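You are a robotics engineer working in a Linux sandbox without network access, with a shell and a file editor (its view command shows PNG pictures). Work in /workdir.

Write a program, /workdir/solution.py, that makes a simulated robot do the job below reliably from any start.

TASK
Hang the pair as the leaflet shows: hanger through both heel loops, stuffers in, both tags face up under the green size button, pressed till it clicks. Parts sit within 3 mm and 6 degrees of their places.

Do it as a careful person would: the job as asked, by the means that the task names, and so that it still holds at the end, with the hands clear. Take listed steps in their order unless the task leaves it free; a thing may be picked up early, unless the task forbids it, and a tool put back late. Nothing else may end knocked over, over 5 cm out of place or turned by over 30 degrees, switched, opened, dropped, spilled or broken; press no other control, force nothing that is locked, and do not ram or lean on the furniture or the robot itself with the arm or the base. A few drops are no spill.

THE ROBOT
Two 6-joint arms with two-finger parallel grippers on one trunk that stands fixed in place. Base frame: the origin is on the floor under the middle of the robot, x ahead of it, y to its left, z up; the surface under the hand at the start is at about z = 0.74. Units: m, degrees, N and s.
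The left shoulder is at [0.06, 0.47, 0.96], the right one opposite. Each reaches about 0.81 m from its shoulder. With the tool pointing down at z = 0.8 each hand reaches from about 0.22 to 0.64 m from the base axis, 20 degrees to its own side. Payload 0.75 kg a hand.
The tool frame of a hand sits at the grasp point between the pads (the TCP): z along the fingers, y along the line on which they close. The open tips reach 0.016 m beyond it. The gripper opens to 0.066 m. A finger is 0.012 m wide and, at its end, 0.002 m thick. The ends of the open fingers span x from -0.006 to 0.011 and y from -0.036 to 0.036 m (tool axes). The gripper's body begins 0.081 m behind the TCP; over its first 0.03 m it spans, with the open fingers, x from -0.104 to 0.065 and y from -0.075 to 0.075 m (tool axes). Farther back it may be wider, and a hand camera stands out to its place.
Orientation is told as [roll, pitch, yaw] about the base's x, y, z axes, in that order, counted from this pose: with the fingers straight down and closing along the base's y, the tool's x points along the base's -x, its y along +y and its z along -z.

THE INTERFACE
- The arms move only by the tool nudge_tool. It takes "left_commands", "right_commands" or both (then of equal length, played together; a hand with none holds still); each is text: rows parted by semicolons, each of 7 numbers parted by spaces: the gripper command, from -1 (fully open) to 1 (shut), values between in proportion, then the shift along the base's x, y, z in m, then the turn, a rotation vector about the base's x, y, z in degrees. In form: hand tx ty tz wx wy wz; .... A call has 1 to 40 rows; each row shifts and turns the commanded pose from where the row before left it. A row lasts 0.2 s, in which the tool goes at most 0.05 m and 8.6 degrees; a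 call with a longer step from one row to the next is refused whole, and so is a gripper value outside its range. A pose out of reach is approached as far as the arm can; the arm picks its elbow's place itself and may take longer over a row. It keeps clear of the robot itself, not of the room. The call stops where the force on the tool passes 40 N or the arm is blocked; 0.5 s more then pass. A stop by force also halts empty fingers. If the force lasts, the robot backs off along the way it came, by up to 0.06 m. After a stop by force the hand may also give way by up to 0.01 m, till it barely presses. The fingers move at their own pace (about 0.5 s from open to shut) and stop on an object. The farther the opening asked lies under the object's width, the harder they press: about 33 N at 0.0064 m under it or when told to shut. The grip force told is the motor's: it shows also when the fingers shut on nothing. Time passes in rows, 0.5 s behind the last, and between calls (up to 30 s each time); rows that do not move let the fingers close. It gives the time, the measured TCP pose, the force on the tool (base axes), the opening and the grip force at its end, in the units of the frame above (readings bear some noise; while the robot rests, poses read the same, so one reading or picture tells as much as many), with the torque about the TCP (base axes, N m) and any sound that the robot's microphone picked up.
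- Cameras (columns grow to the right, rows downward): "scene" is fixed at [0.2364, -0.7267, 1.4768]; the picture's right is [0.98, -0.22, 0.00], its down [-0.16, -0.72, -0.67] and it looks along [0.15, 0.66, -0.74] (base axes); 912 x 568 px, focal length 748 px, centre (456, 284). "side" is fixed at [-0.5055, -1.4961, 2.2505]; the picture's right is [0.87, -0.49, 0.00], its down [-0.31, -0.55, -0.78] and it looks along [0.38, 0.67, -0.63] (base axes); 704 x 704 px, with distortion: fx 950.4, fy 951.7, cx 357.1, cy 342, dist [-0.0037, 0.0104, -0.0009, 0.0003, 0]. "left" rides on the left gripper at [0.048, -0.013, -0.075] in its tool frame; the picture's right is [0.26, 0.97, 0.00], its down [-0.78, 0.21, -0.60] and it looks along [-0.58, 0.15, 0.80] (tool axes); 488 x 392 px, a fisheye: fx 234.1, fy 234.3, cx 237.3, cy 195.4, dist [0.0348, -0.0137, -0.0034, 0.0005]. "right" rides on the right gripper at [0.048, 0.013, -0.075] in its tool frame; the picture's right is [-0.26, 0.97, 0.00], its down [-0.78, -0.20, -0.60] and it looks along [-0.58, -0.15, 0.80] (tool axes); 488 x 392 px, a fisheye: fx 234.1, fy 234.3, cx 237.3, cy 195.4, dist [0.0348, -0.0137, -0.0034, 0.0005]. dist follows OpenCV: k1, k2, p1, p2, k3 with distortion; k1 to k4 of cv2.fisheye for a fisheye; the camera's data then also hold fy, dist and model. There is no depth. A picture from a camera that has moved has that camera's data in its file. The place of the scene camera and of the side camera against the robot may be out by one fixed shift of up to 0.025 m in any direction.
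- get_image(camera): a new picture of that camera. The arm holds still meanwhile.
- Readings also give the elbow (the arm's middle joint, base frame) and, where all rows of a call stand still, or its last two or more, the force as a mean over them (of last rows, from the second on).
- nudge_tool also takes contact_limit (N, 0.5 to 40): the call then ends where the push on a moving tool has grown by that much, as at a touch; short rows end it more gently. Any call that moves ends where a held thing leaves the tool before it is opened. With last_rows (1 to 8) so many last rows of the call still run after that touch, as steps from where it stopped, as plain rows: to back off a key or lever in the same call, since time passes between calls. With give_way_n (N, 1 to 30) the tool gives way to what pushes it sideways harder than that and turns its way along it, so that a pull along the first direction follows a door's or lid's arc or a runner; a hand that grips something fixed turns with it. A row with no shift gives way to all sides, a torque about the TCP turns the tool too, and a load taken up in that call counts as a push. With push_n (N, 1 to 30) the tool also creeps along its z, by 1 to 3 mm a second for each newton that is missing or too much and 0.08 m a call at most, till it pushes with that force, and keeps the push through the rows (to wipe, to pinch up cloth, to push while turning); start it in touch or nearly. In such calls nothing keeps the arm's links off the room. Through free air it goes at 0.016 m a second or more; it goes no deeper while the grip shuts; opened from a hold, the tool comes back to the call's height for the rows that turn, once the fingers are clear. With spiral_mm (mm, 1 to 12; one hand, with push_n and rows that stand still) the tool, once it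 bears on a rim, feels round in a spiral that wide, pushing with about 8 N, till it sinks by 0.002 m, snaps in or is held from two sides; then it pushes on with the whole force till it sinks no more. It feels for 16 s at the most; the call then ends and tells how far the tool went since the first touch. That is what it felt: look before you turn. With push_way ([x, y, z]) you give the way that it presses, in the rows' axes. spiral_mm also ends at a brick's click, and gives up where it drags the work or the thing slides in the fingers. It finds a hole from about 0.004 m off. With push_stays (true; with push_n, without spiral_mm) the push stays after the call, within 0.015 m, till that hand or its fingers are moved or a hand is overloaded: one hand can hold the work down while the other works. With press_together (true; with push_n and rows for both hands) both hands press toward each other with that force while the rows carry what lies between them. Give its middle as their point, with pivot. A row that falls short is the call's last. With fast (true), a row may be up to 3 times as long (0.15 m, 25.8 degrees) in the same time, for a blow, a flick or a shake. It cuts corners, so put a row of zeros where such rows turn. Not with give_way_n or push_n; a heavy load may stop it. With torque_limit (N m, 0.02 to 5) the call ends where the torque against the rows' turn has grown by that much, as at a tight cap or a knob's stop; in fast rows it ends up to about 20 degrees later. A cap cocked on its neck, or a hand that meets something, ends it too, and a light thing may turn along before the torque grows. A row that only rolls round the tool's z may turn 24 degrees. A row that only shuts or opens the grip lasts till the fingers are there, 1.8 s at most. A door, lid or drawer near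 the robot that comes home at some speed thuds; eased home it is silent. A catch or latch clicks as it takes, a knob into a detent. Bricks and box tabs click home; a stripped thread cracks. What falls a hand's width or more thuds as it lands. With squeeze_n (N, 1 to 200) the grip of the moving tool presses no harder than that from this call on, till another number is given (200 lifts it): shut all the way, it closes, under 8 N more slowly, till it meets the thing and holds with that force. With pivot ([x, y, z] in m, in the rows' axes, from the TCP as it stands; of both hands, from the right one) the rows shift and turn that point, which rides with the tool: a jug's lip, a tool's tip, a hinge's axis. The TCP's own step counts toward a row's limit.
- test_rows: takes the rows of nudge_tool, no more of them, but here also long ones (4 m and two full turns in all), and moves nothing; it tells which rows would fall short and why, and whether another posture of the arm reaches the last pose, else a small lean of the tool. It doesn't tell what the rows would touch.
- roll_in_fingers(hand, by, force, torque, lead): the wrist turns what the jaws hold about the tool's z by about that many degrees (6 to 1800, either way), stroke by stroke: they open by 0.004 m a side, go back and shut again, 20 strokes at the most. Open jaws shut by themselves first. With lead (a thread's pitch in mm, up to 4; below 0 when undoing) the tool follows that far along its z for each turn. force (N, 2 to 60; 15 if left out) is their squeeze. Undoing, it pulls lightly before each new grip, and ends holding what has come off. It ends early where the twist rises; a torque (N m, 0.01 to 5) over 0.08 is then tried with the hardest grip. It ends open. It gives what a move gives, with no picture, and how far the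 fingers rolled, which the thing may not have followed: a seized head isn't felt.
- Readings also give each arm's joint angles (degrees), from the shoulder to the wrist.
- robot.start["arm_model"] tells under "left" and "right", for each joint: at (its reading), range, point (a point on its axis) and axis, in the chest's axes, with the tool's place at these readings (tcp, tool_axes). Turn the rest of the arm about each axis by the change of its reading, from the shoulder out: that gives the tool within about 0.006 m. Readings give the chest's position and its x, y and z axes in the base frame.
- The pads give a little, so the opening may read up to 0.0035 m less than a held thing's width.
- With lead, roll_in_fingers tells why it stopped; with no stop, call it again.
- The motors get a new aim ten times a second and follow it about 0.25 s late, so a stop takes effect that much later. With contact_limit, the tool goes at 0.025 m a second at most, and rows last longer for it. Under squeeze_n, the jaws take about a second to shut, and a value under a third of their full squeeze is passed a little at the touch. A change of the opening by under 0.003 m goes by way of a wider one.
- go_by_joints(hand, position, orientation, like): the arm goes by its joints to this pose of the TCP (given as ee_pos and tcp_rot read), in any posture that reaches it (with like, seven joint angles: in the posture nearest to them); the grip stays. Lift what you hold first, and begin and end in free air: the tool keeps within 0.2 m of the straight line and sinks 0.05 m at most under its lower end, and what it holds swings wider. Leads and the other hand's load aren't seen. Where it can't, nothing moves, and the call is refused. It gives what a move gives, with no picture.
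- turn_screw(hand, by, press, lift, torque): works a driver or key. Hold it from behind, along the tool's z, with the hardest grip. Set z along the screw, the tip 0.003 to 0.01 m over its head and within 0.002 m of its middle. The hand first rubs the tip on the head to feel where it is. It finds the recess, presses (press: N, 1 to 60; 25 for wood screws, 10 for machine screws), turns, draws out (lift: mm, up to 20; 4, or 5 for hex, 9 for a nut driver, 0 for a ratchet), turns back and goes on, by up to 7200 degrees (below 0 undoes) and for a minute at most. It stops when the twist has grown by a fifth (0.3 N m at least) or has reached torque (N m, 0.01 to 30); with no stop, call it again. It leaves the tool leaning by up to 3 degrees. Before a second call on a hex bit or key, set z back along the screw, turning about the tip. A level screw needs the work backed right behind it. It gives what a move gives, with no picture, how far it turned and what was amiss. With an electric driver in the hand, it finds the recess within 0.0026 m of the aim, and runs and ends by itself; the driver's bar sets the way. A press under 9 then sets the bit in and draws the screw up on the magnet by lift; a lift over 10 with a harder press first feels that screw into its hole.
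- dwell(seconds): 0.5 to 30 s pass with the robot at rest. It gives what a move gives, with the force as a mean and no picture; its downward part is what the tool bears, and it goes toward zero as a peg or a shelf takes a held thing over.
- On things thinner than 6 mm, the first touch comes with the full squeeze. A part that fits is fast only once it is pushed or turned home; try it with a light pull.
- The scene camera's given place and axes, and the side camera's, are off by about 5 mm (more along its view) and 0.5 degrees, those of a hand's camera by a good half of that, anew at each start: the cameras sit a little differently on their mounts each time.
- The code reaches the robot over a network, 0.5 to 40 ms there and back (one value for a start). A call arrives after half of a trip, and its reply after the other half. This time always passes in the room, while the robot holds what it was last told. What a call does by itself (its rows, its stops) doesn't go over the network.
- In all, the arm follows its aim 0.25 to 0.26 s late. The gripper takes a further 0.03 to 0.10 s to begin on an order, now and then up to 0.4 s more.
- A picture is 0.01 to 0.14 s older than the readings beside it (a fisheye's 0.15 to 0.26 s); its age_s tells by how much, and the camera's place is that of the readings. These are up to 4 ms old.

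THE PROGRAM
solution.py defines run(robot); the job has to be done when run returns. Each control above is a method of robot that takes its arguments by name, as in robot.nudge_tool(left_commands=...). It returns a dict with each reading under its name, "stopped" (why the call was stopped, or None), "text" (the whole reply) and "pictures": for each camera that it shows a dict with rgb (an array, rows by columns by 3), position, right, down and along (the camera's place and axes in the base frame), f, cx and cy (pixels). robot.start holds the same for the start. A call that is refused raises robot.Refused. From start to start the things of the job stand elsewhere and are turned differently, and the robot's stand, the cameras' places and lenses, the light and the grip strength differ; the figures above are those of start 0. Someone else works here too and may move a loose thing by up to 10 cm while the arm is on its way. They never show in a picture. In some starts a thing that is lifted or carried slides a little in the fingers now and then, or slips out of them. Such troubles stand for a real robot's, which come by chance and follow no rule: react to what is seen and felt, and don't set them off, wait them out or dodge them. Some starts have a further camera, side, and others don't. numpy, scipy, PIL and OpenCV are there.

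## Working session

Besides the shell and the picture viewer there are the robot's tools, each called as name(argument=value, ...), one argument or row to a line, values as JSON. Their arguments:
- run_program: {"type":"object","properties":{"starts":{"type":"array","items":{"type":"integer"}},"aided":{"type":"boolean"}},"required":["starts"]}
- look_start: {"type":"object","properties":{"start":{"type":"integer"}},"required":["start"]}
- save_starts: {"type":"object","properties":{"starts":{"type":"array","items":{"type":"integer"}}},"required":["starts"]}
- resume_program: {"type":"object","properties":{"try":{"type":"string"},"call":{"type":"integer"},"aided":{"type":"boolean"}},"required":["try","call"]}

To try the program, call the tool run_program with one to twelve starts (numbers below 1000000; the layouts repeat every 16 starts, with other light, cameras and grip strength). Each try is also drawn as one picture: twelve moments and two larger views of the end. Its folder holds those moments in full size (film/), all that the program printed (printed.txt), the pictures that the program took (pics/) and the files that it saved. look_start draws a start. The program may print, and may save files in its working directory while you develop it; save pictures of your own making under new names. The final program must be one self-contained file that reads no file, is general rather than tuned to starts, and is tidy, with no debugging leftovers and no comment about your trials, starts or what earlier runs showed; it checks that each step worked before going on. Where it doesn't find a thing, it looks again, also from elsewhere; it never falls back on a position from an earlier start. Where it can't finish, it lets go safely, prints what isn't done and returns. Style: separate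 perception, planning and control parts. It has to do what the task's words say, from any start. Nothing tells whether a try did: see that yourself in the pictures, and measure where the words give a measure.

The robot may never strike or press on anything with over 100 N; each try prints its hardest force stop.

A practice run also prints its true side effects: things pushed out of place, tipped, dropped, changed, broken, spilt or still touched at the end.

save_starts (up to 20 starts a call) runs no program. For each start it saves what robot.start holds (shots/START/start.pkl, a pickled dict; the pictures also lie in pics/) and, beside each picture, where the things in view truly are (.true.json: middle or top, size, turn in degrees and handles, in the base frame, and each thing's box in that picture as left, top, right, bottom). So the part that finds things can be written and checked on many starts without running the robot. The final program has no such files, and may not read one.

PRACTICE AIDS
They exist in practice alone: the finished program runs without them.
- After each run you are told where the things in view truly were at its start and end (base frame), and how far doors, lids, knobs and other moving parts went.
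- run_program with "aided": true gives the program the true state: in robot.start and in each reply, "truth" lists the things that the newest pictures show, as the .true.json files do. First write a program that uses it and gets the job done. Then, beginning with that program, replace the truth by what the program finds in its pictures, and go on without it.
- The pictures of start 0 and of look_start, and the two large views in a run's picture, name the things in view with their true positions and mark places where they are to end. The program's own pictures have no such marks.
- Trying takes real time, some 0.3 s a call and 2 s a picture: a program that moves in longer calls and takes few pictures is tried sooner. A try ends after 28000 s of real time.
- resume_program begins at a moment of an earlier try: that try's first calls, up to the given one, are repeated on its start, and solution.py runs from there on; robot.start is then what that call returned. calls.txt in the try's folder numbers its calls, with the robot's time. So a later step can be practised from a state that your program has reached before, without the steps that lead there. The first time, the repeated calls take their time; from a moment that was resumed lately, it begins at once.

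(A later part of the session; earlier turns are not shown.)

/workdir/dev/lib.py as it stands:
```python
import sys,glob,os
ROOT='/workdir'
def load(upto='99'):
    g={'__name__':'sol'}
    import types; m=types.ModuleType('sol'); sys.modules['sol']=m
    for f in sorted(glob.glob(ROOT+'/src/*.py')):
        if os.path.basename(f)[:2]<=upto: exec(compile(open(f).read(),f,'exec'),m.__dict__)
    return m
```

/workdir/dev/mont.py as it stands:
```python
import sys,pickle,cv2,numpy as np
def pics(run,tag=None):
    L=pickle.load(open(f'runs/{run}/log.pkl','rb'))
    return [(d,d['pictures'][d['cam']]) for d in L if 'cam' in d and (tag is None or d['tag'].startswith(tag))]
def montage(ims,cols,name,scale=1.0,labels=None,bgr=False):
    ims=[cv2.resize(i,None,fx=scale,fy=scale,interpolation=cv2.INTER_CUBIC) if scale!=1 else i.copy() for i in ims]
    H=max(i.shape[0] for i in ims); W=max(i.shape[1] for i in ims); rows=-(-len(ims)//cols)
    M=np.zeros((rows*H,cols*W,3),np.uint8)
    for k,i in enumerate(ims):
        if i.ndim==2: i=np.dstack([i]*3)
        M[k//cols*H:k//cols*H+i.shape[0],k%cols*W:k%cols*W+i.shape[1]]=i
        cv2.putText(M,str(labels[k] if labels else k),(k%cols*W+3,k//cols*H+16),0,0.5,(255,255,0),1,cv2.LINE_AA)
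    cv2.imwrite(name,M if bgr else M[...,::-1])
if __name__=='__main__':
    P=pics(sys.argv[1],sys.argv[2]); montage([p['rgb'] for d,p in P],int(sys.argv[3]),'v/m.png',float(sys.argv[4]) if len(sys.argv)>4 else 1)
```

```bash
cd /workdir; cat src/70_control* src/80_job*
```

```text
# ======================================================================================
# Control: the arms
# ======================================================================================

class Setback(Exception):
    """A move did not turn out as planned; the job looks again and tries anew."""


class Slip(Setback):
    """A held part is no longer where it should be in the fingers."""


@dataclass
class Focus:
    """What counts in a move: a spot in the tool frame, and turns as they show this far from it."""
    spot: np.ndarray
    size: float = 36 * MM

    def weights(self, pose):
        """Turns a twist of the tool at this pose into the errors that count; height counts less."""
        return np.r_[1, 1, 0.55, [self.size] * 3][:, None] * lever(pose[:3, :3] @ self.spot)


ON_FINGERTIPS = Focus(FINGERTIP)


class Arm:
    """Moves one arm.  Its joints sag and stick: each follows only while its command leads it by
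    more than a dead band, whose edges are modelled and then trimmed by the readings.  At rest
    the command lies in the middle of the band, where the joint does not creep."""

    GIVE = np.array([0.35, 0.165, 0.12, 0.6, 0.6, 0.6]) * DEG
    STICKING = np.array([0.08, 0.55, 0.36, 0.08, 0.12, 0.08]) * DEG
    STICKING_BY_LOAD = np.array([0, 0.07, 0, 0, 0, 0]) * DEG
    LEARNING = np.array([0.15, 0.45, 0.3, 0.15, 0.15, 0.15])
    SCATTER = np.array([0.03, 0.1, 0.15, 0.03, 0.03, 0.03]) * DEG
    WIGGLE = np.array([0, 0.7, 0, 0, 0, 0]) * DEG
    OUT_OF_STEP = 0.6 * DEG

    def __init__(self, robot, scene, hand):
        self.robot, self.scene, self.hand, self.tool = robot, scene, hand, scene.tools[hand]
        self.command, self.trim = self.readings.copy(), np.zeros((2, 6))
        self.posture = list(robot.start[hand + "_joint angles"])
        self.grip, self.held_gap, self.heard = -1.0, 0.0, ""

    @property
    def readings(self):
        return self.tool.joints.readings

    def _command_for(self, readings, way):
        """At the edge of the band for joints that move this way, in its middle for those that rest."""
        torques = self.tool.linkage.weight_torques(readings)
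        sticking = self.STICKING + self.STICKING_BY_LOAD * np.abs(torques)
        low, high = self.trim + (-sticking, sticking)
        return readings - self.GIVE * torques + (high + low) / 2 + way * (high - low) / 2

    def _call(self, control, **arguments):
        """Makes a call and takes in its readings.  Returns what went wrong, or None."""
        try:
            reply = control(**arguments)
        except self.robot.Refused as refusal:
            return str(refusal)
        self.heard += reply["text"]
        self.posture = list(reply[self.hand + "_joint angles"])
        for hand, tool in self.scene.tools.items():
            tool.read(read_pose(reply, hand))
            tool.gap = reply[hand + "_finger_gap"]
        return reply["stopped"]

    def hold_still(self):
        """Commands the present pose outright, as the robot changes its command at stops and limits."""
        command = self._command_for(self.readings, 0)
        pose = self.tool.linkage.forward(command)
        angles = Rotation.from_matrix(pose[:3, :3] @ TOOL_DOWN).as_euler("xyz", degrees=True)
        if not self._call(self.robot.go_by_joints, hand=self.hand, position=pose[:3, 3].tolist(),
                          orientation=angles.tolist(), like=self.posture):
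            self.command = command

    def _send(self, commands, **options):
        """Sends joint commands as rows of tool motion."""
        rows, pose = [], self.tool.linkage.forward(self.command)
        for command in commands:
            twist = twist_between(pose, self.tool.linkage.forward(command))
            pose = twisted(pose, twist)
            parts = max(1, math.ceil(max(np.linalg.norm(twist[:3]) / 0.048, np.linalg.norm(twist[3:]) / (8.4 * DEG))))
            numbers = np.r_[self.grip, twist[:3] / parts, twist[3:] / parts / DEG]
            rows += [" ".join("%.6f" % number for number in numbers)] * parts
        self.command = commands[-1]
        for first in range(0, len(rows), 40):
            text = "; ".join(rows[first:first + 40])
            trouble = self._call(self.robot.nudge_tool, **{self.hand + "_commands": text}, **options)
            if trouble:
                self.command = self.readings
                self.hold_still()
                raise Setback("the %s arm was stopped: %s" % (self.hand, trouble))

    def follow(self, path, learn=True):
        """Leads the joints along a path of readings.  Learning is for moves in free air."""
        aim, way, commands = self.readings, np.zeros(6), []
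        for target in path:
            step = target - aim
            moves = np.abs(step) > np.where(step * way > 0, 0, 0.02 * DEG)
            way = np.where(moves, np.sign(step), way)
            if not commands and len(path) > 1:
                commands.append(self._command_for(aim, 0.8 * way))
            aim = np.where(moves, target, aim)
            commands.append(self._command_for(aim, way))
        # The robot passes over very small steps; a wiggle within the shoulder's band makes it take them.
        rest = self._command_for(aim, 0)
        self._send(commands + ([commands[-1]] if way[1] else [commands[-1] - self.WIGGLE]) + [rest])
        if learn:
            error = aim - self.readings
            share = np.where([way < 0, way > 0], 1, np.where(self.STICKING > 0.3 * DEG, 0.3 * np.abs(way), 1))
            self.trim += self.LEARNING * share * np.clip(error, -self.OUT_OF_STEP, self.OUT_OF_STEP)
            self.trim = np.clip(self.trim, -1.2 * DEG, 1.2 * DEG)
            if np.abs(error).max() > self.OUT_OF_STEP or len(path) > 12:
                self.hold_still()

    def _fine_step(self, target, focus):
        """The joint step that best reaches the target.  The shoulder and the elbow move
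        inexactly, so they stay put where the others can do without them."""
        jacobian = focus.weights(self.tool.pose) @ self.tool.linkage.jacobian(self.readings)
        error = jacobian @ (target - self.readings)
        doubt = (self.SCATTER * np.linalg.norm(jacobian, axis=0)) ** 2
        options = []
        for shoulder, elbow in itertools.product((0, 1), repeat=2):
            free = np.array([1, shoulder, elbow, 1, 1, 1])
            step = np.linalg.lstsq(jacobian * free, error, rcond=1e-9)[0] * free
            options.append((np.sum((error - jacobian @ step) ** 2) + doubt @ free, step))
        return min(options, key=lambda option: option[0])[1]

    def distance_to(self, pose, focus=ON_FINGERTIPS):
        return np.linalg.norm(focus.weights(self.tool.pose) @ twist_between(self.tool.pose, pose))

    def reach(self, pose, tolerance, focus=ON_FINGERTIPS, step=8 * MM, tries=6, learn=True):
        """Goes straight to a pose and works off what the soft joints leave."""
        if joint_room(self.tool.readings_for(pose)) < -9 * DEG:
            raise Setback("a pose is out of the %s arm's reach" % self.hand)
        for _ in range(tries):
            distance = self.distance_to(pose, focus)
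            if distance < tolerance:
                break
            if distance > 5 * MM:
                self.follow(straight_path(self.tool, self.tool.pose, pose, step), learn)
            else:
                self.follow([self.readings + self._fine_step(self.tool.readings_for(pose), focus)], learn)

    def travel(self, pose):
        """Goes to a pose over whatever is in between."""
        path = free_path(self.scene, self.tool, pose)
        if path is None:
            raise Setback("the %s hand has no free path" % self.hand)
        self.follow(path)

    def rise(self, height):
        """Goes up, drawing in where the arm is at its limit."""
        readings = self.tool.readings_for(raised(self.tool.pose, height))
        top = self.tool.pose_at(np.clip(readings, JOINT_LOW - 8 * DEG, JOINT_HIGH + 6 * DEG))
        self.follow(straight_path(self.tool, self.tool.pose, top, 12 * MM))

    def push_down(self, force):
        """Bears down on the fingertips with about that force, without pushing sideways."""
        wrench = np.r_[-force * UP, np.cross(self.tool.pose[:3, :3] @ FINGERTIP, -force * UP)]
        bend = self.GIVE * (self.tool.linkage.jacobian(self.readings).T @ wrench)
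        goal = self._command_for(self.readings, np.clip(bend / (0.3 * DEG), -1, 1)) + bend
        self._send([(self.command + goal) / 2, goal])

    def open_to(self, gap):
        self.grip = 1 - 2 * gap / FULL_GAP
        self._send([self.command])

    def shut(self, force):
        self.grip = 1.0
        self._send([self.command] * 2, squeeze_n=force)

    def has_lost_its_load(self):
        return self.tool.gap < self.held_gap - max(2.5 * MM, 0.2 * self.held_gap)


# ======================================================================================
# Control: the job
# ======================================================================================

# How a kind is handled: the squeeze (N), the height over its place from which it is let go, how
# exactly it is led, and the spot of it and the distance from there that count (all millimetres).
Handling = collections.namedtuple("Handling", "squeeze drop tolerance spot size")
HANDLING = {HANGER: Handling(25, 0.0, 1.0, (0, 0, 0), 30), BUTTON: Handling(25, 0.0, 1.0, (0, 0, 0), 20),
            STUFFER: Handling(12, 2.5, 1.3, (0, 0, 15), 30),
            **dict.fromkeys(SHOES, Handling(25, 1.0, 1.5, (40, 0, 55), 50)),
            **dict.fromkeys(TAGS, Handling(4, 0.3, 1.0, (0, 0, 0), 25))}


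class Job:
    """Works through the leaflet, looking after every move."""

    MOST_TRIES = 9

    def __init__(self, robot):
        self.robot, self.scene = robot, Scene(robot.start)
        self.arms = {hand: Arm(robot, self.scene, hand) for hand in HANDS}
        self.fixed_cameras = [name for name in self.scene.cameras if name not in HANDS]
        self.steps = leaflet_steps()
        self.planner = Planner(self.scene, self.steps)
        self.clicked = False

    # ---- looking ----

    def look(self, camera, *watched):
        picture = Picture(self.robot.get_image(camera=camera)["pictures"][camera])
        return self.scene.take_in(camera, picture, watched)

    def audit(self, camera, *watched):
        """Takes a picture.  A loose thing that seems gone from its place is checked with the fixed
        cameras, and looked for anew unless they show it there."""
        sightings = self.look(camera, *watched)
        doubted = [thing for thing, sighting in sightings.items() if self.planner.is_loose(thing)
                   and (sighting.refuted or thing in watched and not sighting.good and not sighting.hidden)]
        others = [other for other in self.fixed_cameras if other != camera]
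        for other in others:
            second = self.look(other) if doubted else {}
            doubted = [thing for thing in doubted if thing not in second or not second[thing].good]
        self.discover(doubted, others + [camera])
        return sightings

    def missing(self):
        return [thing for thing in self.scene.things if not thing.found and (thing.parent is None or thing.parent.found)]

    def discover(self, things, cameras):
        for thing in things:
            if self.scene.discover(thing, cameras) and thing.kind in SHOES:
                for camera in cameras:
                    self.weigh_side(camera, thing)

    def weigh_side(self, camera, shoe):
        if not any(step.thing for step in self.steps if step.kind in SHOES):
            self.scene.weigh_side(camera, shoe)

    def survey(self):
        cameras = self.fixed_cameras + list(HANDS)
        for camera in cameras:
            self.scene.take_in(camera, Picture(self.robot.start["pictures"][camera]))
        self.discover(self.missing(), cameras)
        for camera in cameras:
            self.scene.map_table(camera)
        for arm in self.arms.values():
            arm.hold_still()
        self.look_round()
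        for camera in self.fixed_cameras:
            self.scene.map_table(camera)

    def look_round(self):
        """Clears the fixed cameras' view and looks in their pictures for what is missing."""
        for arm in self.arms.values():
            self.park(arm)
        for camera in self.fixed_cameras:
            self.look(camera)
        self.discover(self.missing(), self.fixed_cameras)

    def search(self, thing):
        """Looks for a thing from ever more places, first where it was last seen."""
        last = thing.middle[:2]
        spots = [np.array([x, y]) for x in (0.3, 0.55) for y in (0.0, -0.3, 0.3, -0.55, 0.55)]
        self.look_round()
        for spot in [last] + sorted(spots, key=lambda spot: np.linalg.norm(spot - last)):
            arm = self.arms["left" if spot[1] > 0 else "right"]
            pose = lookout_pose(arm.tool, spot)
            if not thing.found and pose is not None and spot[0] > DECK_EDGE:
                self.give_way_to(arm)
                arm.travel(pose)
                self.look(arm.hand)
                self.discover(self.missing(), [arm.hand])
        if not thing.found:
            raise Setback("the %s is nowhere to be seen" % thing.name)

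    # ---- moving ----

    def is_parked(self, arm):
        return arm.distance_to(parking_pose(arm.tool)) < 0.04

    def park(self, arm):
        if not self.is_parked(arm):
            arm.travel(parking_pose(arm.tool))

    def give_way_to(self, arm):
        for other in self.arms.values():
            if other is not arm:
                self.park(other)

    def steer(self, arm, aim, tolerance, check, focus=ON_FINGERTIPS):
        """Moves and looks in turns until the tool is at the pose that aim() gives."""
        for patience in (1, 1.15, 1.3, 1.6, 2, 2.5):
            arm.reach(aim(), 0.8 * patience * tolerance, focus)
            check()
            if arm.distance_to(aim(), focus) < patience * tolerance:
                return
        raise Setback("the %s hand does not get to its place" % arm.hand)

    # ---- picking ----

    def pick(self, arm, thing, grasp):
        kind, planned = thing.kind, {other: other.pose for other in self.scene.things if other.found}

        def aim(height):
            return lambda: raised(thing.pose @ grasp.pose, height)

        def check():
            self.audit(arm.hand, thing)
            for other, pose in planned.items():
                distance, turn, tilt = Goal(None, pose).miss(other)
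                if not other.found or distance > 0.02 or max(turn, tilt) > 15 * DEG:
                    raise Setback("the %s has moved" % other.name)

        above = apply(thing.pose, kind.hull)[:, 2].max() - apply(thing.pose @ grasp.pose, FINGERTIP)[2]
        arm.grip = 1 - 2 * grasp.opening / FULL_GAP
        arm.travel(aim(above + 0.04)())
        thing.loosen(0.2 * thing.leeway() * (thing.parent is None))
        check()
        if kind in SHOES:
            self.weigh_side(arm.hand, thing)
            if thing.kind is not kind:
                raise Setback("this is the other shoe")
        self.steer(arm, aim(min(above, 0.022) + 8 * MM), 1.8 * MM, check)
        self.steer(arm, aim(0), 1.2 * MM, check)
        arm.shut(HANDLING[kind].squeeze)
        arm.held_gap = arm.tool.gap
        if abs(arm.tool.gap - grasp.width + 1.5 * MM) > 2.6 * MM + 0.08 * grasp.width:
            arm.open_to(grasp.opening)
            raise Setback("the grip on the %s is amiss" % thing.name)
        thing.attach(arm.tool)
        thing.loosen(0.1 * thing.leeway())
        self.check_load(arm, thing)

    def check_load(self, arm, thing):
        """Measures how the part now sits in the fingers."""
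        thing.loosen(0.003 * thing.leeway())
        seen = not arm.has_lost_its_load() and self.look(arm.hand, thing)[thing].good
        if not seen:
            arm.shut(HANDLING[thing.kind].squeeze)
        if arm.has_lost_its_load() or not (seen or self.scene.refind_load(arm.tool)):
            raise Slip("the %s has slipped" % thing.name)

    # ---- placing ----

    def bring(self, arm, thing, goal, check):
        """Leads a held part in by its approach and down to its place."""
        handling = HANDLING[thing.kind]
        focus = Focus(apply(thing.local, np.array(handling.spot) * MM), handling.size * MM)
        tolerance = (handling.tolerance if goal.base else 2.0) * MM

        def aim(shift):
            return lambda: goal.off(shift) @ inverse(thing.local)

        shifts = goal.shifts_left(thing)
        if len(shifts) == len(goal.approach):
            arm.rise(0.025)
            check()
            arm.travel(aim(shifts[0])())
            check()
            if not np.isfinite(self.planner.placing_cost(thing, goal.track()).max()):
                raise Slip("the %s sits too crooked in the fingers" % thing.name)
            shifts = shifts[1:]
        for shift in shifts:
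            self.steer(arm, aim(shift), tolerance, check, focus)
        arm.reach(aim(handling.drop * MM * UP)(), 0.8 * tolerance, focus, tries=4, learn=False)
        check()

    def put(self, arm, thing, goal):
        """Brings a part to its place, anew until it sits well."""
        for allowed in np.array([1.3, 1.5, 1.8, 2.1, 2.5]) * MM * (1 if goal.base else 2):
            try:
                self.bring(arm, thing, goal, lambda: self.check_load(arm, thing))
                offset = goal.offset(thing) - HANDLING[thing.kind].drop * MM * UP
                if thing.kind is BUTTON and goal.base:
                    if self.press(arm, thing, goal):
                        return
                elif np.linalg.norm(offset[:2]) < allowed and abs(offset[2]) < allowed + MM:
                    return
            except Slip:
                raise
            except Setback:
                arm.shut(HANDLING[thing.kind].squeeze)
                self.check_load(arm, thing)
        raise Setback("the %s does not go home" % thing.name)

    def press(self, arm, thing, goal):
        """Presses the button that sits on the stud, ever harder until it clicks."""
        offset = (inverse(goal.pose) @ thing.pose)[:3, 3]
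        for force in range(5, 36, 5) if offset[2] < 9 * MM else ():
            if "click" not in arm.heard:
                arm.push_down(force)
        self.clicked = "click" in arm.heard
        arm.push_down(0)
        self.check_load(arm, thing)
        return self.clicked

    def let_go(self, arm, thing, goal, opening):
        arm.open_to(opening)
        thing.stand(goal.base, goal.local[2, 3], sigmas((0.7, 0.7, 0.4), (0.5, 0.5, 1)))
        arm.rise(apply(thing.pose, thing.kind.hull)[:, 2].max() - apply(arm.tool.pose, FINGERTIP)[2] + 0.02)
        sighting = self.look(arm.hand, thing)[thing]
        if not sighting.good and not sighting.hidden:
            self.scene.lose(thing)
            raise Setback("the %s did not stay in its place" % thing.name)

    def carry_out(self, carry, step):
        arm, thing, goal = self.arms[carry.tool.hand], carry.thing, carry.goal
        self.give_way_to(arm)
        self.pick(arm, thing, carry.grasp)
        step.thing, arm.heard = None, ""
        if goal.base and goal.base.kind is not JIG:
            goal.base.loosen(np.diag(sigmas((0.4, 0.4, 0.1), (0.1, 0.1, 1.2)) ** 2))
        self.put(arm, thing, goal)
        step.thing = thing if carry.final else None
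        self.let_go(arm, thing, goal, carry.grasp.opening)

    # ---- setbacks ----

    def unload(self, arm, thing, step):
        """Sets down what a hand still holds: where it is, if it stands on the table or in its
        place, and else on a free place."""
        arm.shut(HANDLING[thing.kind].squeeze)
        opening = min(FULL_GAP, arm.tool.gap + 0.012)
        if arm.has_lost_its_load():
            return self.scene.lose(thing)
        if thing.kind is step.kind and step.goal(self.scene).miss(thing)[0] < 5 * MM:
            step.thing = thing
            return self.let_go(arm, thing, step.goal(self.scene), opening)
        goal = Goal(None, flat(*thing.pose[:2, 3], TABLE_Z, yaw_of(thing.pose)))
        if goal.miss(thing)[0] > 4 * MM:
            goal = self.planner.resting_place(thing) or goal
            self.bring(arm, thing, goal, lambda: self.look(arm.hand, thing))
        self.let_go(arm, thing, goal, opening)

    def recover(self, step):
        """Gets the hands empty and clear."""
        for arm in self.arms.values():
            for _ in range(4):
                try:
                    load = self.scene.load_of(arm.tool)
                    if load:
                        self.unload(arm, load, step)
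                    if not self.is_parked(arm):
                        arm.rise(0.04)
                    break
                except Setback:
                    arm.hold_still()

    # ---- the steps ----

    def is_done(self, step):
        if step.thing is None or not step.thing.found or step.base and step.base.thing is None:
            return False
        distance, turn, tilt = step.goal(self.scene).miss(step.thing)
        return self.clicked if step.kind is BUTTON else distance < 2.7 * MM and max(turn, tilt) < 5 * DEG

    def advance(self, step):
        """Makes one carry toward a step."""
        self.audit("scene")
        for thing in [self.scene.one(JIG)] + self.planner.candidates(step):
            if not thing.found:
                self.search(thing)
        carry = self.planner.next_carry(step)
        if carry is None:
            raise Setback("no hand can bring the %s" % step.kind.name)
        self.carry_out(carry, step)

    def work(self):
        """Always turns to the first step that is not done, until none is left or one will not go."""
        tries = collections.Counter()
        while True:
            step = next((step for step in self.steps if not self.is_done(step)), None)
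            if step is None or tries[step] == self.MOST_TRIES:
                return
            tries[step] += 1
            try:
                self.advance(step)
            except Setback:
                self.recover(step)

    def do(self):
        self.survey()
        self.work()
        self.look_round()
        undone = [step.kind.name for step in self.steps if not self.is_done(step)]
        print("Not done: " + ", ".join(undone) if undone else "The pair is hung.")


def run(robot):
    Job(robot).do()
```

```bash
cd /workdir; cat dev/build.py dev/debug.py dev/sm.sh dev/lg.sh; ls dev; cat /tmp/t7.txt | cut -c1-220
```

```text
import glob,sys
s=''.join(open(f).read() for f in sorted(glob.glob('/workdir/src/*.py')))
if 'final' not in sys.argv: s+=open('/workdir/dev/debug.py').read()
for a in sys.argv[1:]:
    if a.startswith('only='): s=s.replace('_ONLY = None','_ONLY = [%s]'%a[5:])
open('/workdir/solution.py','w').write(s); compile(s,'solution.py','exec'); print(len(s.split('\n')),'lines')


# ---------------- development hooks (not part of the final file) ----------------
import pickle as _pk, time as _tm, traceback as _tb, sys as _sys
np.set_printoptions(suppress=True, linewidth=200, precision=2)
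_ONLY = None
_LOG = open('log.txt', 'w') if __name__ != 'sol' else None
_ST = {'clock': 0.0, 'pic': 0, 'call': 0, 'truth': None}
_KINDS = {k.name: k for k in [v for v in list(globals().values()) if isinstance(v, Kind)] + OTHER_BUTTONS}
def _log(*a):
    print('%6.1f' % _ST['clock'], *a, file=_LOG, flush=True)
class _Proxy:
    def __init__(s, r): s.r = r; s.start = r.start; s.Refused = r.Refused
    def nudge_tool(s, **k):
        rep = s.r.nudge_tool(**k); _ST['clock'] = rep['clock']; _ST['call'] += 1; _ST['last'] = rep
        extra = [l[:160] for l in rep['text'].split('\n') if l and not l.startswith(('left', 'right', 'clock', 'chest', 'taken'))]
        if extra or rep['stopped']: _log('   TEXT', rep['stopped'], extra)
        return rep
    def go_by_joints(s, **k):
        _ST['call'] += 1
        try: rep = s.r.go_by_joints(**k)
        except s.Refused as e: _log('   GOREFUSED', str(e)[:150]); raise
        _ST['clock'] = rep['clock']; _ST['last'] = rep
        if rep['stopped']: _log('   GOSTOP', rep['stopped'])
        return rep
    def get_image(s, **k):
        rep = s.r.get_image(**k); _ST['pic'] += 1; _ST['call'] += 1; _ST['data'] = rep['pictures'][k['camera']]; _ST['truth'] = rep.get('truth'); return rep
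def _state(sc):
    fr = sc.belief.frames
    return dict(cov=np.float32(sc.belief.covariance) if False else sc.belief.covariance.copy(), frames=[dict(local=f.local, parent=fr.index(f.parent) if f.parent is not None else None,
        **{k: getattr(f, k) for k in ('readings', 'offsets', 'gap', 'found', 'leftness', 'finger_fits', 'told_mount') if hasattr(f, k)}, kind=f.kind.name if hasattr(f, 'kind') else None) for f in fr],
        bare=np.packbits(sc.table.bare), strange=np.packbits(sc.table.strange), cams=list(sc.cameras))
def _wrap(cls, name):
    def deco(fn):
        old = getattr(cls, name)
        setattr(cls, name, lambda s, *a, **k: fn(old, s, *a, **k))
    return deco
_CEN = {'light blue trainer': 82.3, 'studded hanger': -25.7, 'kraft tag': -19.9, 'barcode tag': -19.9}
if _LOG:
    os.makedirs('st', exist_ok=True)
    @_wrap(Job, 'look')
    def _(old, s, camera, *watched):
        before = _state(s.scene); t0 = _tm.process_time(); out = old(s, camera, *watched); d = dict(_ST['data'])
        d['rgb'] = cv2.imencode('.png', d['rgb'])[1]
        _pk.dump(dict(before=before, after=_state(s.scene), camera=camera, data=d, truth=_ST['truth'], watched=[s.scene.things.index(t) for t in watched]), open('st/%03d.pkl' % _ST['pic'], 'wb'))
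        _log('  pic', _ST['pic'], 'call', _ST['call'], camera, '%.1fs' % (_tm.process_time() - t0), ' '.join('%s%s:%.2f/%d/%.0f%s' % ('*' * (t in watched), t.name[:3], x.fit.merit, x.fit.count, x.fit.surprise, '' if x.good else '!!' if x.refuted else '!') for t, x in out.items() if x.fit.count or t in watched))
        for t in watched:
            if t.held:
                g = s.__dict__.get('_grasp'); e = twist_between(inverse(g.pose), t.local); tip = FINGERTIP - t.local[:3, 3]
                _log('     in hand', (e[:3] + np.cross(e[3:], tip)) / MM, e[3:] / DEG, 'gap %.1f' % (t.parent.gap / MM))
        return out
    @_wrap(Arm, 'follow')
    def _(old, s, path, learn=True):
        q0 = s.readings
        try: old(s, path, learn)
        finally:
            e = twist_between(s.tool.pose_at(path[-1]), s.tool.pose); m = twist_between(s.tool.pose_at(q0), s.tool.pose_at(path[-1]))
            _log('    mv', s.hand[0], 'n%d %.1fmm' % (len(path), np.linalg.norm(m[:3]) / MM), 'err', np.round(e[:3] / MM, 1), np.round(e[3:] / DEG, 1), 'dq', np.clip((path[-1] - q0) / DEG, -9, 9), 'qe', (s.readings - path[-1]) / DEG, 'trim', s.trim[:, 1:3].ravel() / DEG, 'el %.0f' % (s.readings[2] / DEG), 'F', _ST['last'][s.hand + '_contact_force'])
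    @_wrap(Arm, 'push_down')
    def _(old, s, f):
        p = s.tool.pose; old(s, f); e = twist_between(p, s.tool.pose); _log('    push', f, e[:3] / MM, e[3:] / DEG, _ST['last'][s.hand + '_contact_force'])
    @_wrap(Arm, 'shut')
    def _(old, s, f):
        old(s, f); _log('  shut', f, 'gap %.1f' % (s.tool.gap / MM), _ST['last'][s.hand + '_gripper_force'])
    @_wrap(Job, 'steer')
    def _(old, s, arm, aim, *a):
        try: old(s, arm, aim, *a)
        finally: e = twist_between(aim(), arm.tool.pose); _log('   steered', e[:3] / MM, e[3:] / DEG)
    @_wrap(Job, 'carry_out')
    def _(old, s, c, step):
        T = c.grasp.pose; s._grasp = c.grasp
        msg = 'CARRY %s %s %s tip %s lean %.0f%s roll %.0f cost %.1f from %s %.0f to %s %.0f call %d' % (c.thing.name, c.tool.hand, 'final' if c.final else 'aside', np.round(apply(T, FINGERTIP) / MM), math.degrees(math.acos(min(1, -T[2, 2]))), 'c' if T[2, 0] < -1e-3 else 'b', math.degrees(math.asin(T[2, 1])), c.cost, np.round(c.thing.pose[:3, 3] / MM), yaw_of(c.thing.pose) / DEG, np.round(c.goal.pose[:3, 3] / MM), yaw_of(c.goal.pose) / DEG, _ST['call'])
        _log(msg)
        old(s, c, step)
        m = c.goal.miss(c.thing); _log('PLACED', c.thing.name, '%.1f mm %.1f %.1f deg' % (m[0] / MM, m[1] / DEG, m[2] / DEG), (inverse(c.goal.pose) @ c.thing.pose)[:3, 3] / MM)
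    @_wrap(Scene, 'discover')
    def _(old, s, thing, cams):
        r = old(s, thing, cams); _log('  discover', thing.name, cams, r, np.round(thing.pose[:3, 3] / MM), '%.0f' % (yaw_of(thing.pose) / DEG), 'tilt %.0f' % (tilt_of(thing.pose) / DEG)); return r
    @_wrap(Job, 'bring')
    def _(old, s, arm, thing, goal, check):
        try: old(s, arm, thing, goal, check)
        except Setback as e: _log('  BRINGFAIL', e); raise
        m = goal.miss(thing); _log('  brought', thing.name, '%.1f mm %.1f %.1f deg' % (m[0] / MM, m[1] / DEG, m[2] / DEG), (inverse(goal.pose) @ thing.pose)[:3, 3] / MM, 'el %.0f' % (arm.readings[2] / DEG))
    @_wrap(Job, 'advance')
    def _(old, s, step):
        try: old(s, step)
        except Setback as e: _log('SETBACK', step.kind.name, ':', e); raise
    @_wrap(Job, 'unload')
    def _(old, s, arm, thing, step):
        _log('UNLOAD', thing.name)
        try: old(s, arm, thing, step)
        except Setback as e: _log('UNLOADFAIL', e); raise
    @_wrap(Scene, 'refind_load')
    def _(old, s, tool):
        r = old(s, tool); _log('  REFIND', r); return r
    if _ONLY:
        _ls = leaflet_steps
        leaflet_steps = lambda: [x for i, x in enumerate(_ls()) if i in _ONLY]
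    _run = run
    def run(robot):
        try: _run(_Proxy(robot))
        except Exception: _log('EXC', _tb.format_exc()); print(_tb.format_exc()[-300:])
        _log('END cpu %.0f pics %d calls %d' % (_tm.process_time(), _ST['pic'], _ST['call']))
#!/bin/bash
for d in "$@"; do echo "== $d"; grep -E "SETBACK|PLACED|CARRY|EXC|BRING|UNLOAD|brought|REFIND|END|TEXT|GOREF|GOSTOP|FALLEN" /workdir/runs/$d/log.txt | cut -c1-${W:-160} | head -${N:-60}; done
#!/bin/bash
# lg.sh run t0 t1
awk -v a=$2 -v b=$3 '$1+0>=a && $1+0<=b' /workdir/runs/$1/log.txt | sed 's/ dq .* el / el /; s/  */ /g; s/\[ /[/g' | cut -c1-${W:-170}
a1.py
a10.py
a2.py
a3.py
a4.py
a5.py
a6.py
a7.py
a8.py
a9.py
aerr.py
b1.py
ba.py
build.py
cmp.py
crop.py
debug.py
e1.py
e2.py
e3.py
e4.py
e5.py
e6.py
e7.py
e8.py
e9.py
exlib.py
fall.py
fing.py
fjig.py
frest.py
fshoe.py
fshoe2.py
leaf.py
lg.sh
lib.py
mont.py
old30.py
plot.py
shapes.py
sm.sh
t1.py
t10.py
t2.py
t3.py
t4.py
t5.py
t6.py
t7.py
t8.py
t9.py
tl.py
u1.py
u2.py
u3.py
u4.py
u5.py
u6.py
u7.py
u8.py
0 | han l 20c r0 e144/75 c2.3 | ~rig r x48z48 40c r-5 e58/87 c6.8 | lef r x56z48 16b r-5 e122/69 c3.4 | ~stu r 0b r0 e102/107 c0.8 | rig r x64z48 5b r0 e80/78 c0.4 | stu r 15b r0 e119/64 c1.8 | stu r 5b r0 e131/81 c0.7 |
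1 | han l 20b r0 e133/66 c3.0 | lef r x56z48 18b r-10 e134/65 c6.7 | rig r x64z48 10b r0 e104/72 c0.8 | stu r 25b r0 e130/63 c2.9 | stu r 15b r0 e66/80 c1.5 | kra l 15b r0 e114/72 c3.1 | bar l 25c r0 e74/57 c7.9 | gre l 
2 | han l 45c r0 e127/45 c9.1 | ~lef r x64z48 20c r0 e60/82 c36.9 | lef r x52z55 33c r15 e79/50 c34.9 | rig r x56z48 25b r0 e98/57 c3.6 | stu r 40c r0 e113/47 c7.3 | ~stu l 20c r0 e82/67 c5.2 | stu r 35c r0 e73/68 c3.6 |
3 | han r 25b r0 e62/119 c3.7 | ~rig r x64z48 15c r0 e98/107 c3.0 | lef r x64z48 15b r0 e129/79 c1.0 | rig r x64z48 0b r0 e117/84 c0.3 | stu r 10b r0 e126/78 c0.7 | ~stu r 20b r0 e65/91 c3.6 | stu r 5b r0 e92/92 c0.6 | k
4 | ~han l 0b r0 e126/99 c5.6 | han l 40c r0 e109/63 c4.6 | ~rig r x64z48 16b r-5 e58/124 c3.5 | lef r x64z48 15b r0 e133/79 c1.0 | rig r x64z48 0b r0 e130/84 c0.5 | stu r 10b r0 e118/77 c0.6 | stu r 0b r0 e82/87 c0.5 | 
5 | han l 25c r0 e130/69 c2.6 | ~rig r x40z55 51c r10 e42/119 c29.2 | NONE left shoe | ~gre r 10b r0 e68/91 c3.4 | rig r x48z48 25b r-5 e117/47 c7.0 | ~stu r 5b r0 e78/95 c6.9 | stu l 40c r0 e59/59 c6.4 | stu r 40c r0 e1
6 | han l 30c r0 e143/75 c3.1 | ~stu r 10b r0 e75/79 c1.5 | lef r x64z48 15b r0 e153/76 c1.4 | rig r x64z48 0b r0 e122/86 c0.3 | stu r 10b r0 e79/75 c0.8 | stu r 21b r-8 e96/108 c4.7 | kra l 6c r4 e118/52 c5.7 | bar l 25
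7 | han l 5c r0 e144/76 c1.0 | ~lef r x64z48 0b r0 e81/107 c6.9 | lef l x48z48 25c r-5 e49/89 c6.7 | rig l x52z55 25b r5 e50/66 c10.0 | stu l 20c r0 e74/80 c1.3 | stu r 30b r0 e91/58 c3.9 | kra l 0b r0 e141/82 c2.4 | bar
8 | han l 15b r0 e139/72 c2.2 | lef r x56z48 21b r-5 e83/71 c3.8 | ~stu r 0b r0 e87/94 c0.7 | rig r x64z48 5b r0 e116/77 c0.8 | stu r 15b r0 e102/62 c1.9 | stu r 5b r0 e112/80 c0.5 | kra l 5b r0 e129/72 c2.8 | bar l 20b 
9 | han l 25b r0 e129/68 c3.1 | ~rig r x64z48 20b r0 e68/83 c3.5 | lef r x40z55 27c r10 e93/58 c13.7 | rig r x64z48 16b r-5 e90/66 c1.9 | stu r 35b r0 e96/54 c5.0 | ~stu r 17b r8 e60/88 c6.2 | stu r 15b r0 e86/65 c1.6 | 
10 | han l 30b r0 e141/74 c3.2 | lef r x40z55 27c r10 e107/59 c12.9 | rig r x64z48 16b r-5 e69/66 c2.2 | stu r 35b r0 e140/56 c4.8 | stu r 20c r0 e119/68 c1.6 | kra l 25c r0 e129/72 c3.9 | bar l 25c r0 e86/46 c10.0 | gre
11 | han l 30b r0 e136/68 c3.6 | ~rig r x64z48 18c r10 e52/129 c6.8 | ~gre r 10b r0 e62/81 c2.9 | lef r x56z48 25c r0 e108/74 c2.7 | ~stu r 0b r0 e102/107 c0.8 | rig r x64z48 5b r0 e123/78 c0.5 | stu r 15b r0 e116/68 c1.
12 | ~han l 35c r0 e127/68 c5.9 | han r 25c r0 e71/112 c2.5 | ~stu r 20b r0 e70/82 c2.1 | lef r x64z48 15b r0 e123/79 c0.8 | rig r x48z48 5c r0 e126/88 c1.2 | stu r 10b r0 e115/78 c0.6 | stu r 0b r0 e85/83 c0.5 | ~kra l 
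13 | han l 35b r0 e131/64 c4.3 | lef r x48z48 25c r-5 e48/57 c13.7 | rig r x64z48 15b r0 e129/74 c0.8 | stu r 25b r0 e124/64 c2.7 | ~stu r 20b r0 e85/84 c2.5 | stu r 10b r0 e81/73 c0.9 | kra l 35c r0 e125/66 c5.8 | ~bar 
14 | han r 35c r0 e62/114 c4.6 | ~stu r 30c r0 e59/113 c4.7 | ~gre r 5b r0 e53/111 c5.4 | lef r x64z48 20b r0 e105/71 c2.1 | rig r x64z48 10b r0 e79/79 c0.8 | stu r 15b r0 e117/69 c1.2 | stu r 5b r0 e130/78 c0.6 | kra r 
15 | han l 35b r0 e134/71 c3.6 | ~lef r x64z48 5b r0 e117/115 c20.1 | lef r x40z55 29c r15 e130/55 c19.6 | rig r x64z48 16b r-5 e62/54 c4.3 | stu r 40c r0 e118/48 c7.1 | stu r 25b r0 e103/65 c2.5 | kra l 30c r0 e129/65 c
```

View /workdir/start0/pics/000_scene.png

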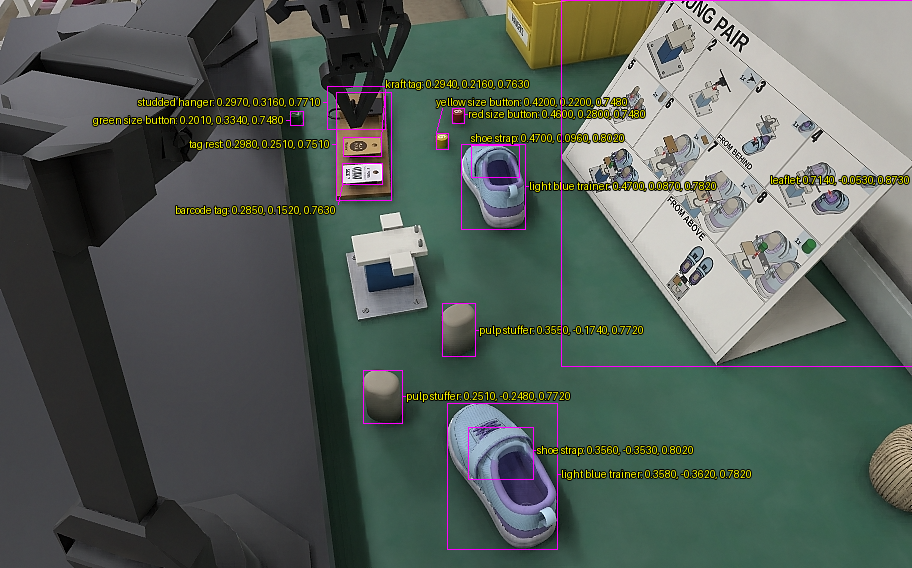

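```bash
cd /workdir; cat dev/t5.py dev/t7.py dev/tl.py; ls shots runs; ls v | head -50
```

```text
from tl import *
ims=[]
def side_of(t,T):
    P=tpose(t)
    for s in T:
        if s['name']=='shoe strap' and np.linalg.norm(np.array(s['centre'][:2])-t['centre'][:2])<.02: return LEFT_SHOE if apply(inverse(P),s['pivot'])[1]<0 else RIGHT_SHOE
def build(n,verbose=False):
    d=shot(n); sc=Scene(d); cams=['scene','side','left','right']
    for cam in cams: sc.pictures[cam]=Picture(d['pictures'][cam])
    for h in HANDS: sc.sight_fingers(h,sc.pictures[h])
    for th in sc.things:
        if th.parent is None: sc.discover(th,cams)
    for cam in cams: sc.map_table(cam)
    return sc,cams
if __name__=='__main__':
  for n in map(int,sys.argv[1:]):
    t0=time.process_time(); sc,cams=build(n); T=truth(n); out='%d %.1fs'%(n,time.process_time()-t0)
    for th in sc.things[1:]:
        if not th.found: out+=' %s LOST'%th.name; continue
        c=[t for t in T if t['name']==NAME[th.name]]
        if not c: out+=' ?'; continue
        t=min(c,key=lambda t:np.linalg.norm(tpose(t)[:3,3]-th.pose[:3,3])); e=twist_between(tpose(t),th.pose)
        out+=' %s %.0f/%.0f'%(th.name[:3],np.linalg.norm(e[:3])/MM,abs(wrap(yaw_of(th.pose)-yaw_of(tpose(t)),th.kind.period))/DEG)
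        if th.kind in SHOES:
            ev=[]
            for cam in cams:
                v=sc.view(cam,sc.pictures[cam],[th]); g=inverse(sc.cameras[cam].pose)@th.pose; sp=np.diag(sigmas((1.5,1.5,.5),(.5,.5,1.5))**2)
                a,b=[EdgeFit(v,k.mesh,g,sp,k.roughness).search().refine() for k in SHOES]
                ev.append((a.score-b.score)*a.count)
            k=side_of(t,T); out+=' [%s]'%(' '.join('%.0f'%(x*(1 if k is LEFT_SHOE else -1)) for x in ev) if k else '?')
    print(out,'jig',sc.one(JIG).found,sc.one(JIG).pose[:2,3]/MM,'%.0f'%(yaw_of(sc.one(JIG).pose)/DEG),flush=True)
    H=sc.table.heights(); im=np.zeros(H.shape+(3,),np.uint8); im[sc.table.support()]=(0,70,0); im[sc.table.bare]=(40,140,40); im[H>TABLE_Z]=(255,0,0); im[...,1]+=np.uint8((H-TABLE_Z)*600)*(H>TABLE_Z)*0
    for th in sc.things:
        if th.found: im[SEARCH_GRID.index(apply(th.pose,th.kind.skin))]=(255,255,255)
    ims.append(im[::-1,::-1].copy())
    pickle.dump(sc,open(f'/tmp/scene{n}.pkl','wb'))
  montage(ims,4,'v/m%d.png'%(int(sys.argv[1])>7),1.1)
from t8 import *
def desc(c):
    kind=c.thing.kind; T=c.grasp.pose; lean=math.degrees(math.acos(-T[2,2])); tip=apply(T,FINGERTIP)/MM
    return '%s%s %s%s %.0f%s r%.0f e%.0f/%.0f c%.1f'%('' if c.final else '~',c.thing.name[:3],c.tool.hand[0],' x%.0fz%.0f'%(tip[0],tip[2]) if kind in SHOES else '',lean,'c' if T[2,0]<-1e-3 else 'b',math.degrees(math.asin(T[2,1])),c.tool.readings_for(c.thing.pose@T)[2]/DEG,c.tool.readings_for(c.goal.pose@T)[2]/DEG,c.cost)
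if __name__=='__main__':
  for n in map(int,sys.argv[1:]):
    sc=prep(n); t0=time.process_time(); steps=leaflet_steps(); P=Planner(sc,steps); out='%d'%n
    for b in OTHER_BUTTONS:
        r=Obstacles(P.zones(steps)).room(apply(sc.one(b).pose,b.hull))
        if r<.02: out+=' !!%s %.0f'%(b.name,r/MM)
    for st in steps:
        for k in range(6):
            c=P.next_carry(st)
            if c is None: out+=' | NONE '+st.kind.name; th=P.candidates(st)[0]; g=st.goal(sc); th.reset(g.local,sigmas(1,1),g.base); st.thing=th; break
            out+=' | '+desc(c); c.thing.reset(c.goal.local,sigmas(1,1),c.goal.base)
            if c.final: st.thing=c.thing; break
    print(out,'%.1fs'%(time.process_time()-t0),flush=True)
import sys,time,pickle,json,glob; sys.path.insert(0,'/workdir/dev')
import lib
S=lib.load('98'); globals().update({k:v for k,v in S.__dict__.items() if not k.startswith('__')})
from mont import pics,montage
np.set_printoptions(suppress=True,linewidth=200,precision=2)
def shot(n): return pickle.load(open(f'/workdir/shots/{n}/start.pkl','rb'))
def truth(n):
    T={}
    for f in glob.glob(f'/workdir/shots/{n}/pics/*.true.json'):
        for t in json.load(open(f))['things']: T[t['name'],tuple(t['centre'])]=t
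    return list(T.values())
CEN={'light blue trainer':82.3,'studded hanger':-25.7,'kraft tag':-19.9,'barcode tag':-19.9}
NAME={'left shoe':'light blue trainer','right shoe':'light blue trainer','hanger':'studded hanger','kraft tag':'kraft tag','barcode tag':'barcode tag','stuffer':'pulp stuffer','rest':'tag rest','green button':'green size button','yellow button':'yellow size button','red button':'red size button'}
def tpose(t): return flat(*t['centre'][:2],t['foot_top_z'][0],(t['yaw']+90)*DEG)@flat(-CEN.get(t['name'],0)*MM,0)
def draw(scene,cam,pic,things=None,scale=1.5,crop=None):
    im=cv2.resize(pic.rgb,None,fx=scale,fy=scale,interpolation=cv2.INTER_CUBIC)
    for t in things or scene.things:
        if not t.found: continue
        v=scene.view(cam,pic,[t]); P=inverse(scene.cameras[cam].pose)@t.pose
        try: o=v.outline(t.kind.mesh,P)
        except Exception as e: print('draw',t.name,e); continue
        if not len(o): continue
        o.scan(4); r,wt=o.matches(P,1.3)
        for p,w in zip((o.pixels+.5)*scale-.5,wt): cv2.circle(im,(int(p[0]*16),int(p[1]*16)),16,(255,255,0) if w>0.3 else (255,0,0),-1,cv2.LINE_AA,4)
    return im
def loadscene(n):
    sc=pickle.load(open(f'/tmp/scene{n}.pkl','rb')) if isinstance(n,int) else n
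    K={k.name:k for k in [v for v in S.__dict__.values() if isinstance(v,Kind)]+OTHER_BUTTONS}
    for t in sc.things: t.kind=K[t.kind.name]
    return sc
runs:
002_start5
003_start0
004_start0
005_start0
006_start1
006_start4
006_start6
007_start0
008_start1
008_start8
009_start1
010_start1
010_start8
011_start1
011_start8
012_start1
013_start1
014_start1
014_start8
015_start1
015_start8
016_start0
016_start1
016_start8
017_start1
017_start3
017_start7
018_start0
018_start14
018_start7

shots:
0
1
10
11
12
13
14
15
2
3
4
5
6
7
8
9
a.png
a2.png
layouts.txt
leaf2.png
leaf_big.png
leaf_rect.png
leaf_small.png
m.png
m0.png
m1.png
m2.png
o.png
rest.pkl
sc0.png
sc1.png
sc2.png
sc3.png
shoe0.pkl
shoe1.pkl
shoe2.pkl
shoe3.pkl
top.png
```

```bash
cd /workdir; grep -h "TEXT" runs/018_start14/log.txt runs/017_start3/log.txt | cut -c1-260 | head -20; N=80 dev/sm.sh 017_start3; cat dev/t8.py
```

```text
 359.0    TEXT None ['heard: snap']
 453.4    TEXT None ['heard: pop']
 455.7    TEXT stopped in row 2 (right hand): the force on the tool passed its limit at 40 N (the readings are from after the stop); the commanded pose is now the measured one ['stops so far: 1, the hardest at 40 N', 'stopped in row 2 (right hand): the force o
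 457.4    TEXT None ['stops so far: 1, the hardest at 40 N']
 458.7    TEXT None ['stops so far: 1, the hardest at 40 N']
 460.2    TEXT None ['stops so far: 1, the hardest at 40 N']
 462.1    TEXT None ['stops so far: 1, the hardest at 40 N']
 471.1    TEXT None ['stops so far: 1, the hardest at 40 N']
 472.2    TEXT None ['stops so far: 1, the hardest at 40 N']
 474.9    TEXT None ['stops so far: 1, the hardest at 40 N']
 476.7    TEXT None ['stops so far: 1, the hardest at 40 N']
 479.1    TEXT None ['stops so far: 1, the hardest at 40 N']
 481.6    TEXT None ['stops so far: 1, the hardest at 40 N']
 483.5    TEXT None ['stops so far: 1, the hardest at 40 N']
 485.8    TEXT None ['stops so far: 1, the hardest at 40 N']
 487.7    TEXT None ['stops so far: 1, the hardest at 40 N']
 489.5    TEXT None ['stops so far: 1, the hardest at 40 N']
 491.9    TEXT None ['stops so far: 1, the hardest at 40 N']
 501.9    TEXT None ['stops so far: 1, the hardest at 40 N']
 505.7    TEXT None ['stops so far: 1, the hardest at 40 N']
== 017_start3
  21.5 CARRY hanger right final tip [-28.   0.   9.] lean 25b roll 0 cost 3.7 from [301. 134. 762.] 14 to [ 382. -149.  810.] -0 call 7
  59.7   brought hanger 1.0 mm 0.0 0.1 deg [ 0.88 -0.26 -0.44] el 119
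  62.7 PLACED hanger 0.6 mm 0.0 0.2 deg [ 0.43 -0.29 -0.22]
  62.7 CARRY right shoe right aside tip [64.  0. 48.] lean 20c roll 0 cost 3.6 from [ 430. -155.  740.] -80 to [ 330. -285.  740.] -20 call 32
 116.0   brought right shoe 1.0 mm 0.0 0.5 deg [ 0.57 -0.44 -0.09] el 104
 119.5 PLACED right shoe 0.1 mm 0.0 0.5 deg [-0.    0.39  0.05]
 119.5 CARRY left shoe right final tip [64.  0. 48.] lean 15b roll 0 cost 0.9 from [ 366. -386.  740.] -129 to [ 400. -107.  740.] -0 call 60
 139.6   REFIND True
 142.3    TEXT stopped in row 5 (right hand): the held thing left the tool; the commanded pose is now the measured one ['stopped in row 5 (right hand): the held
 142.3   BRINGFAIL the right arm was stopped: stopped in row 5 (right hand): the held thing left the tool; the commanded pose is now the measured one
 143.2 SETBACK left shoe : the left shoe has slipped
 143.2 UNLOAD left shoe
 153.0 CARRY left shoe right final tip [64.  0. 48.] lean 15b roll 0 cost 0.9 from [ 374. -377.  740.] -129 to [ 400. -107.  740.] -0 call 79
 198.9   brought left shoe 1.9 mm 0.0 0.6 deg [1.89 0.58 0.49] el 80
 203.8   brought left shoe 2.5 mm 0.1 1.0 deg [ 2.87 -0.03 -0.18] el 80
 208.8   brought left shoe 2.0 mm 0.2 0.9 deg [ 2.23 -0.6  -0.46] el 80
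 212.3 PLACED left shoe 2.1 mm 0.2 0.7 deg [ 1.9  -1.25 -0.15]
 212.3 CARRY right shoe right final tip [64.  0. 48.] lean 0b roll 0 cost 0.3 from [ 330. -285.  740.] -20 to [ 399. -193.  740.] -0 call 124
 257.5   brought right shoe 1.1 mm 0.0 0.7 deg [ 0.49 -0.41  0.03] el 87
 261.0 PLACED right shoe 0.9 mm 0.3 0.7 deg [ 0.05 -0.71 -0.09]
 261.0 CARRY stuffer right final tip [ 0.  0. 52.] lean 5b roll 0 cost 0.7 from [ 256. -247.  740.] 102 to [ 448. -110.  762.] -179 call 157
 297.6   brought stuffer 2.1 mm 0.1 0.3 deg [-1.4  -0.41  1.24] el 74
 304.1   brought stuffer 1.8 mm 0.0 0.5 deg [-0.66  0.19  1.47] el 75
 307.2 PLACED stuffer 2.1 mm 1.6 3.0 deg [-0.69 -0.01  0.27]
 307.2 CARRY stuffer right aside tip [ 0.  0. 52.] lean 20b roll 0 cost 3.2 from [ 625. -232.  740.] 99 to [ 540. -285.  740.] 160 call 192
 352.4   brought stuffer 3.2 mm 0.2 0.4 deg [-1.17 -1.71  2.34] el 89
 363.4   brought stuffer 2.6 mm 0.1 0.2 deg [-1.66 -0.82  1.92] el 89
 366.5 PLACED stuffer 3.7 mm 0.4 0.4 deg [-0.85 -3.39  0.11]
 366.5 CARRY stuffer right final tip [ 0.  0. 52.] lean 5b roll 0 cost 0.5 from [ 542. -282.  740.] 160 to [ 446. -195.  763.] -180 call 235
 409.4    TEXT stopped in row 11 (right hand): the held thing left the tool; the commanded pose is now the measured one ['stopped in row 11 (right hand): the he
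 409.4   BRINGFAIL the right arm was stopped: stopped in row 11 (right hand): the held thing left the tool; the commanded pose is now the measured one
 410.3 SETBACK stuffer : the stuffer has slipped
 410.3 UNLOAD stuffer
 437.8 CARRY stuffer right aside tip [ 0.  0. 52.] lean 30b roll 0 cost 8.0 from [194.  78. 740.] 73 to [ 400. -285.  740.] 0 call 273
 449.0 SETBACK stuffer : the stuffer has moved
 453.8 SETBACK left shoe : no hand can bring the left shoe
 464.2 SETBACK left shoe : no hand can bring the left shoe
 468.4 SETBACK left shoe : no hand can bring the left shoe
 475.2 SETBACK left shoe : no hand can bring the left shoe
 507.0 SETBACK left shoe : no hand can bring the left shoe
 514.2 SETBACK left shoe : no hand can bring the left shoe
 531.0 END cpu 157 pics 123 calls 295
from tl import *
import t5
def prep(n):
    sc=loadscene(n); T=truth(n)
    sh=[t for t in sc.things if t.kind in SHOES]
    for s in sh:
        t=min([t for t in T if t['name']==NAME[s.name]],key=lambda t:np.linalg.norm(tpose(t)[:3,3]-s.pose[:3,3])); k=t5.side_of(t,T)
        if k is not None: s.kind=LEFT_SHOE if k.name=='left shoe' else RIGHT_SHOE; o=sh[sh[0] is s]; o.kind=RIGHT_SHOE if s.kind is LEFT_SHOE else LEFT_SHOE
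    return sc
if __name__=='__main__':
  for n in map(int,sys.argv[1:]):
    sc=prep(n); J=sc.one(JIG); print(n,'jig',J.pose[:3,3]/MM)
    sc.one(HANGER).reset(place(0,0,70),sigmas(1,1),J)
    for kind,s in ((LEFT_SHOE,1),(RIGHT_SHOE,-1)):
        th=sc.one(kind); g=Goal(J,place(18,43*s,0),np.array([0,.028*s,0]))
        ob=obstacles_without(sc,[th]); gob=obstacles_without(sc,[t for t in sc.things if t.parent is None and t.kind not in (JIG,REST)])
        print('  ',kind.name,th.pose[:2,3]/MM,'%.0f'%(yaw_of(th.pose)/DEG))
        G=GRASPS[kind]; P=np.array([x.pose for x in G])
        for h,tool in sc.tools.items():
            r1=np.isfinite(reach_cost(tool,th.pose@P)); c1=np.isfinite(standing_cost(tool,kind,[th.pose],ob))
            r2=np.all([np.isfinite(reach_cost(tool,p@P)) for p in g.track()],0); c2=np.isfinite(standing_cost(tool,kind,g.track(),gob))
            print('     ',h,'pick reach',r1.sum(),'clear',c1.sum(),'goal reach',r2.sum(),'clear',c2.sum(),'of',len(G), 'best goal cost %.1f'%(standing_cost(tool,kind,g.track(),gob)+[x.cost for x in G]).min())
        th.reset(g.local,sigmas(1,1),J)
```

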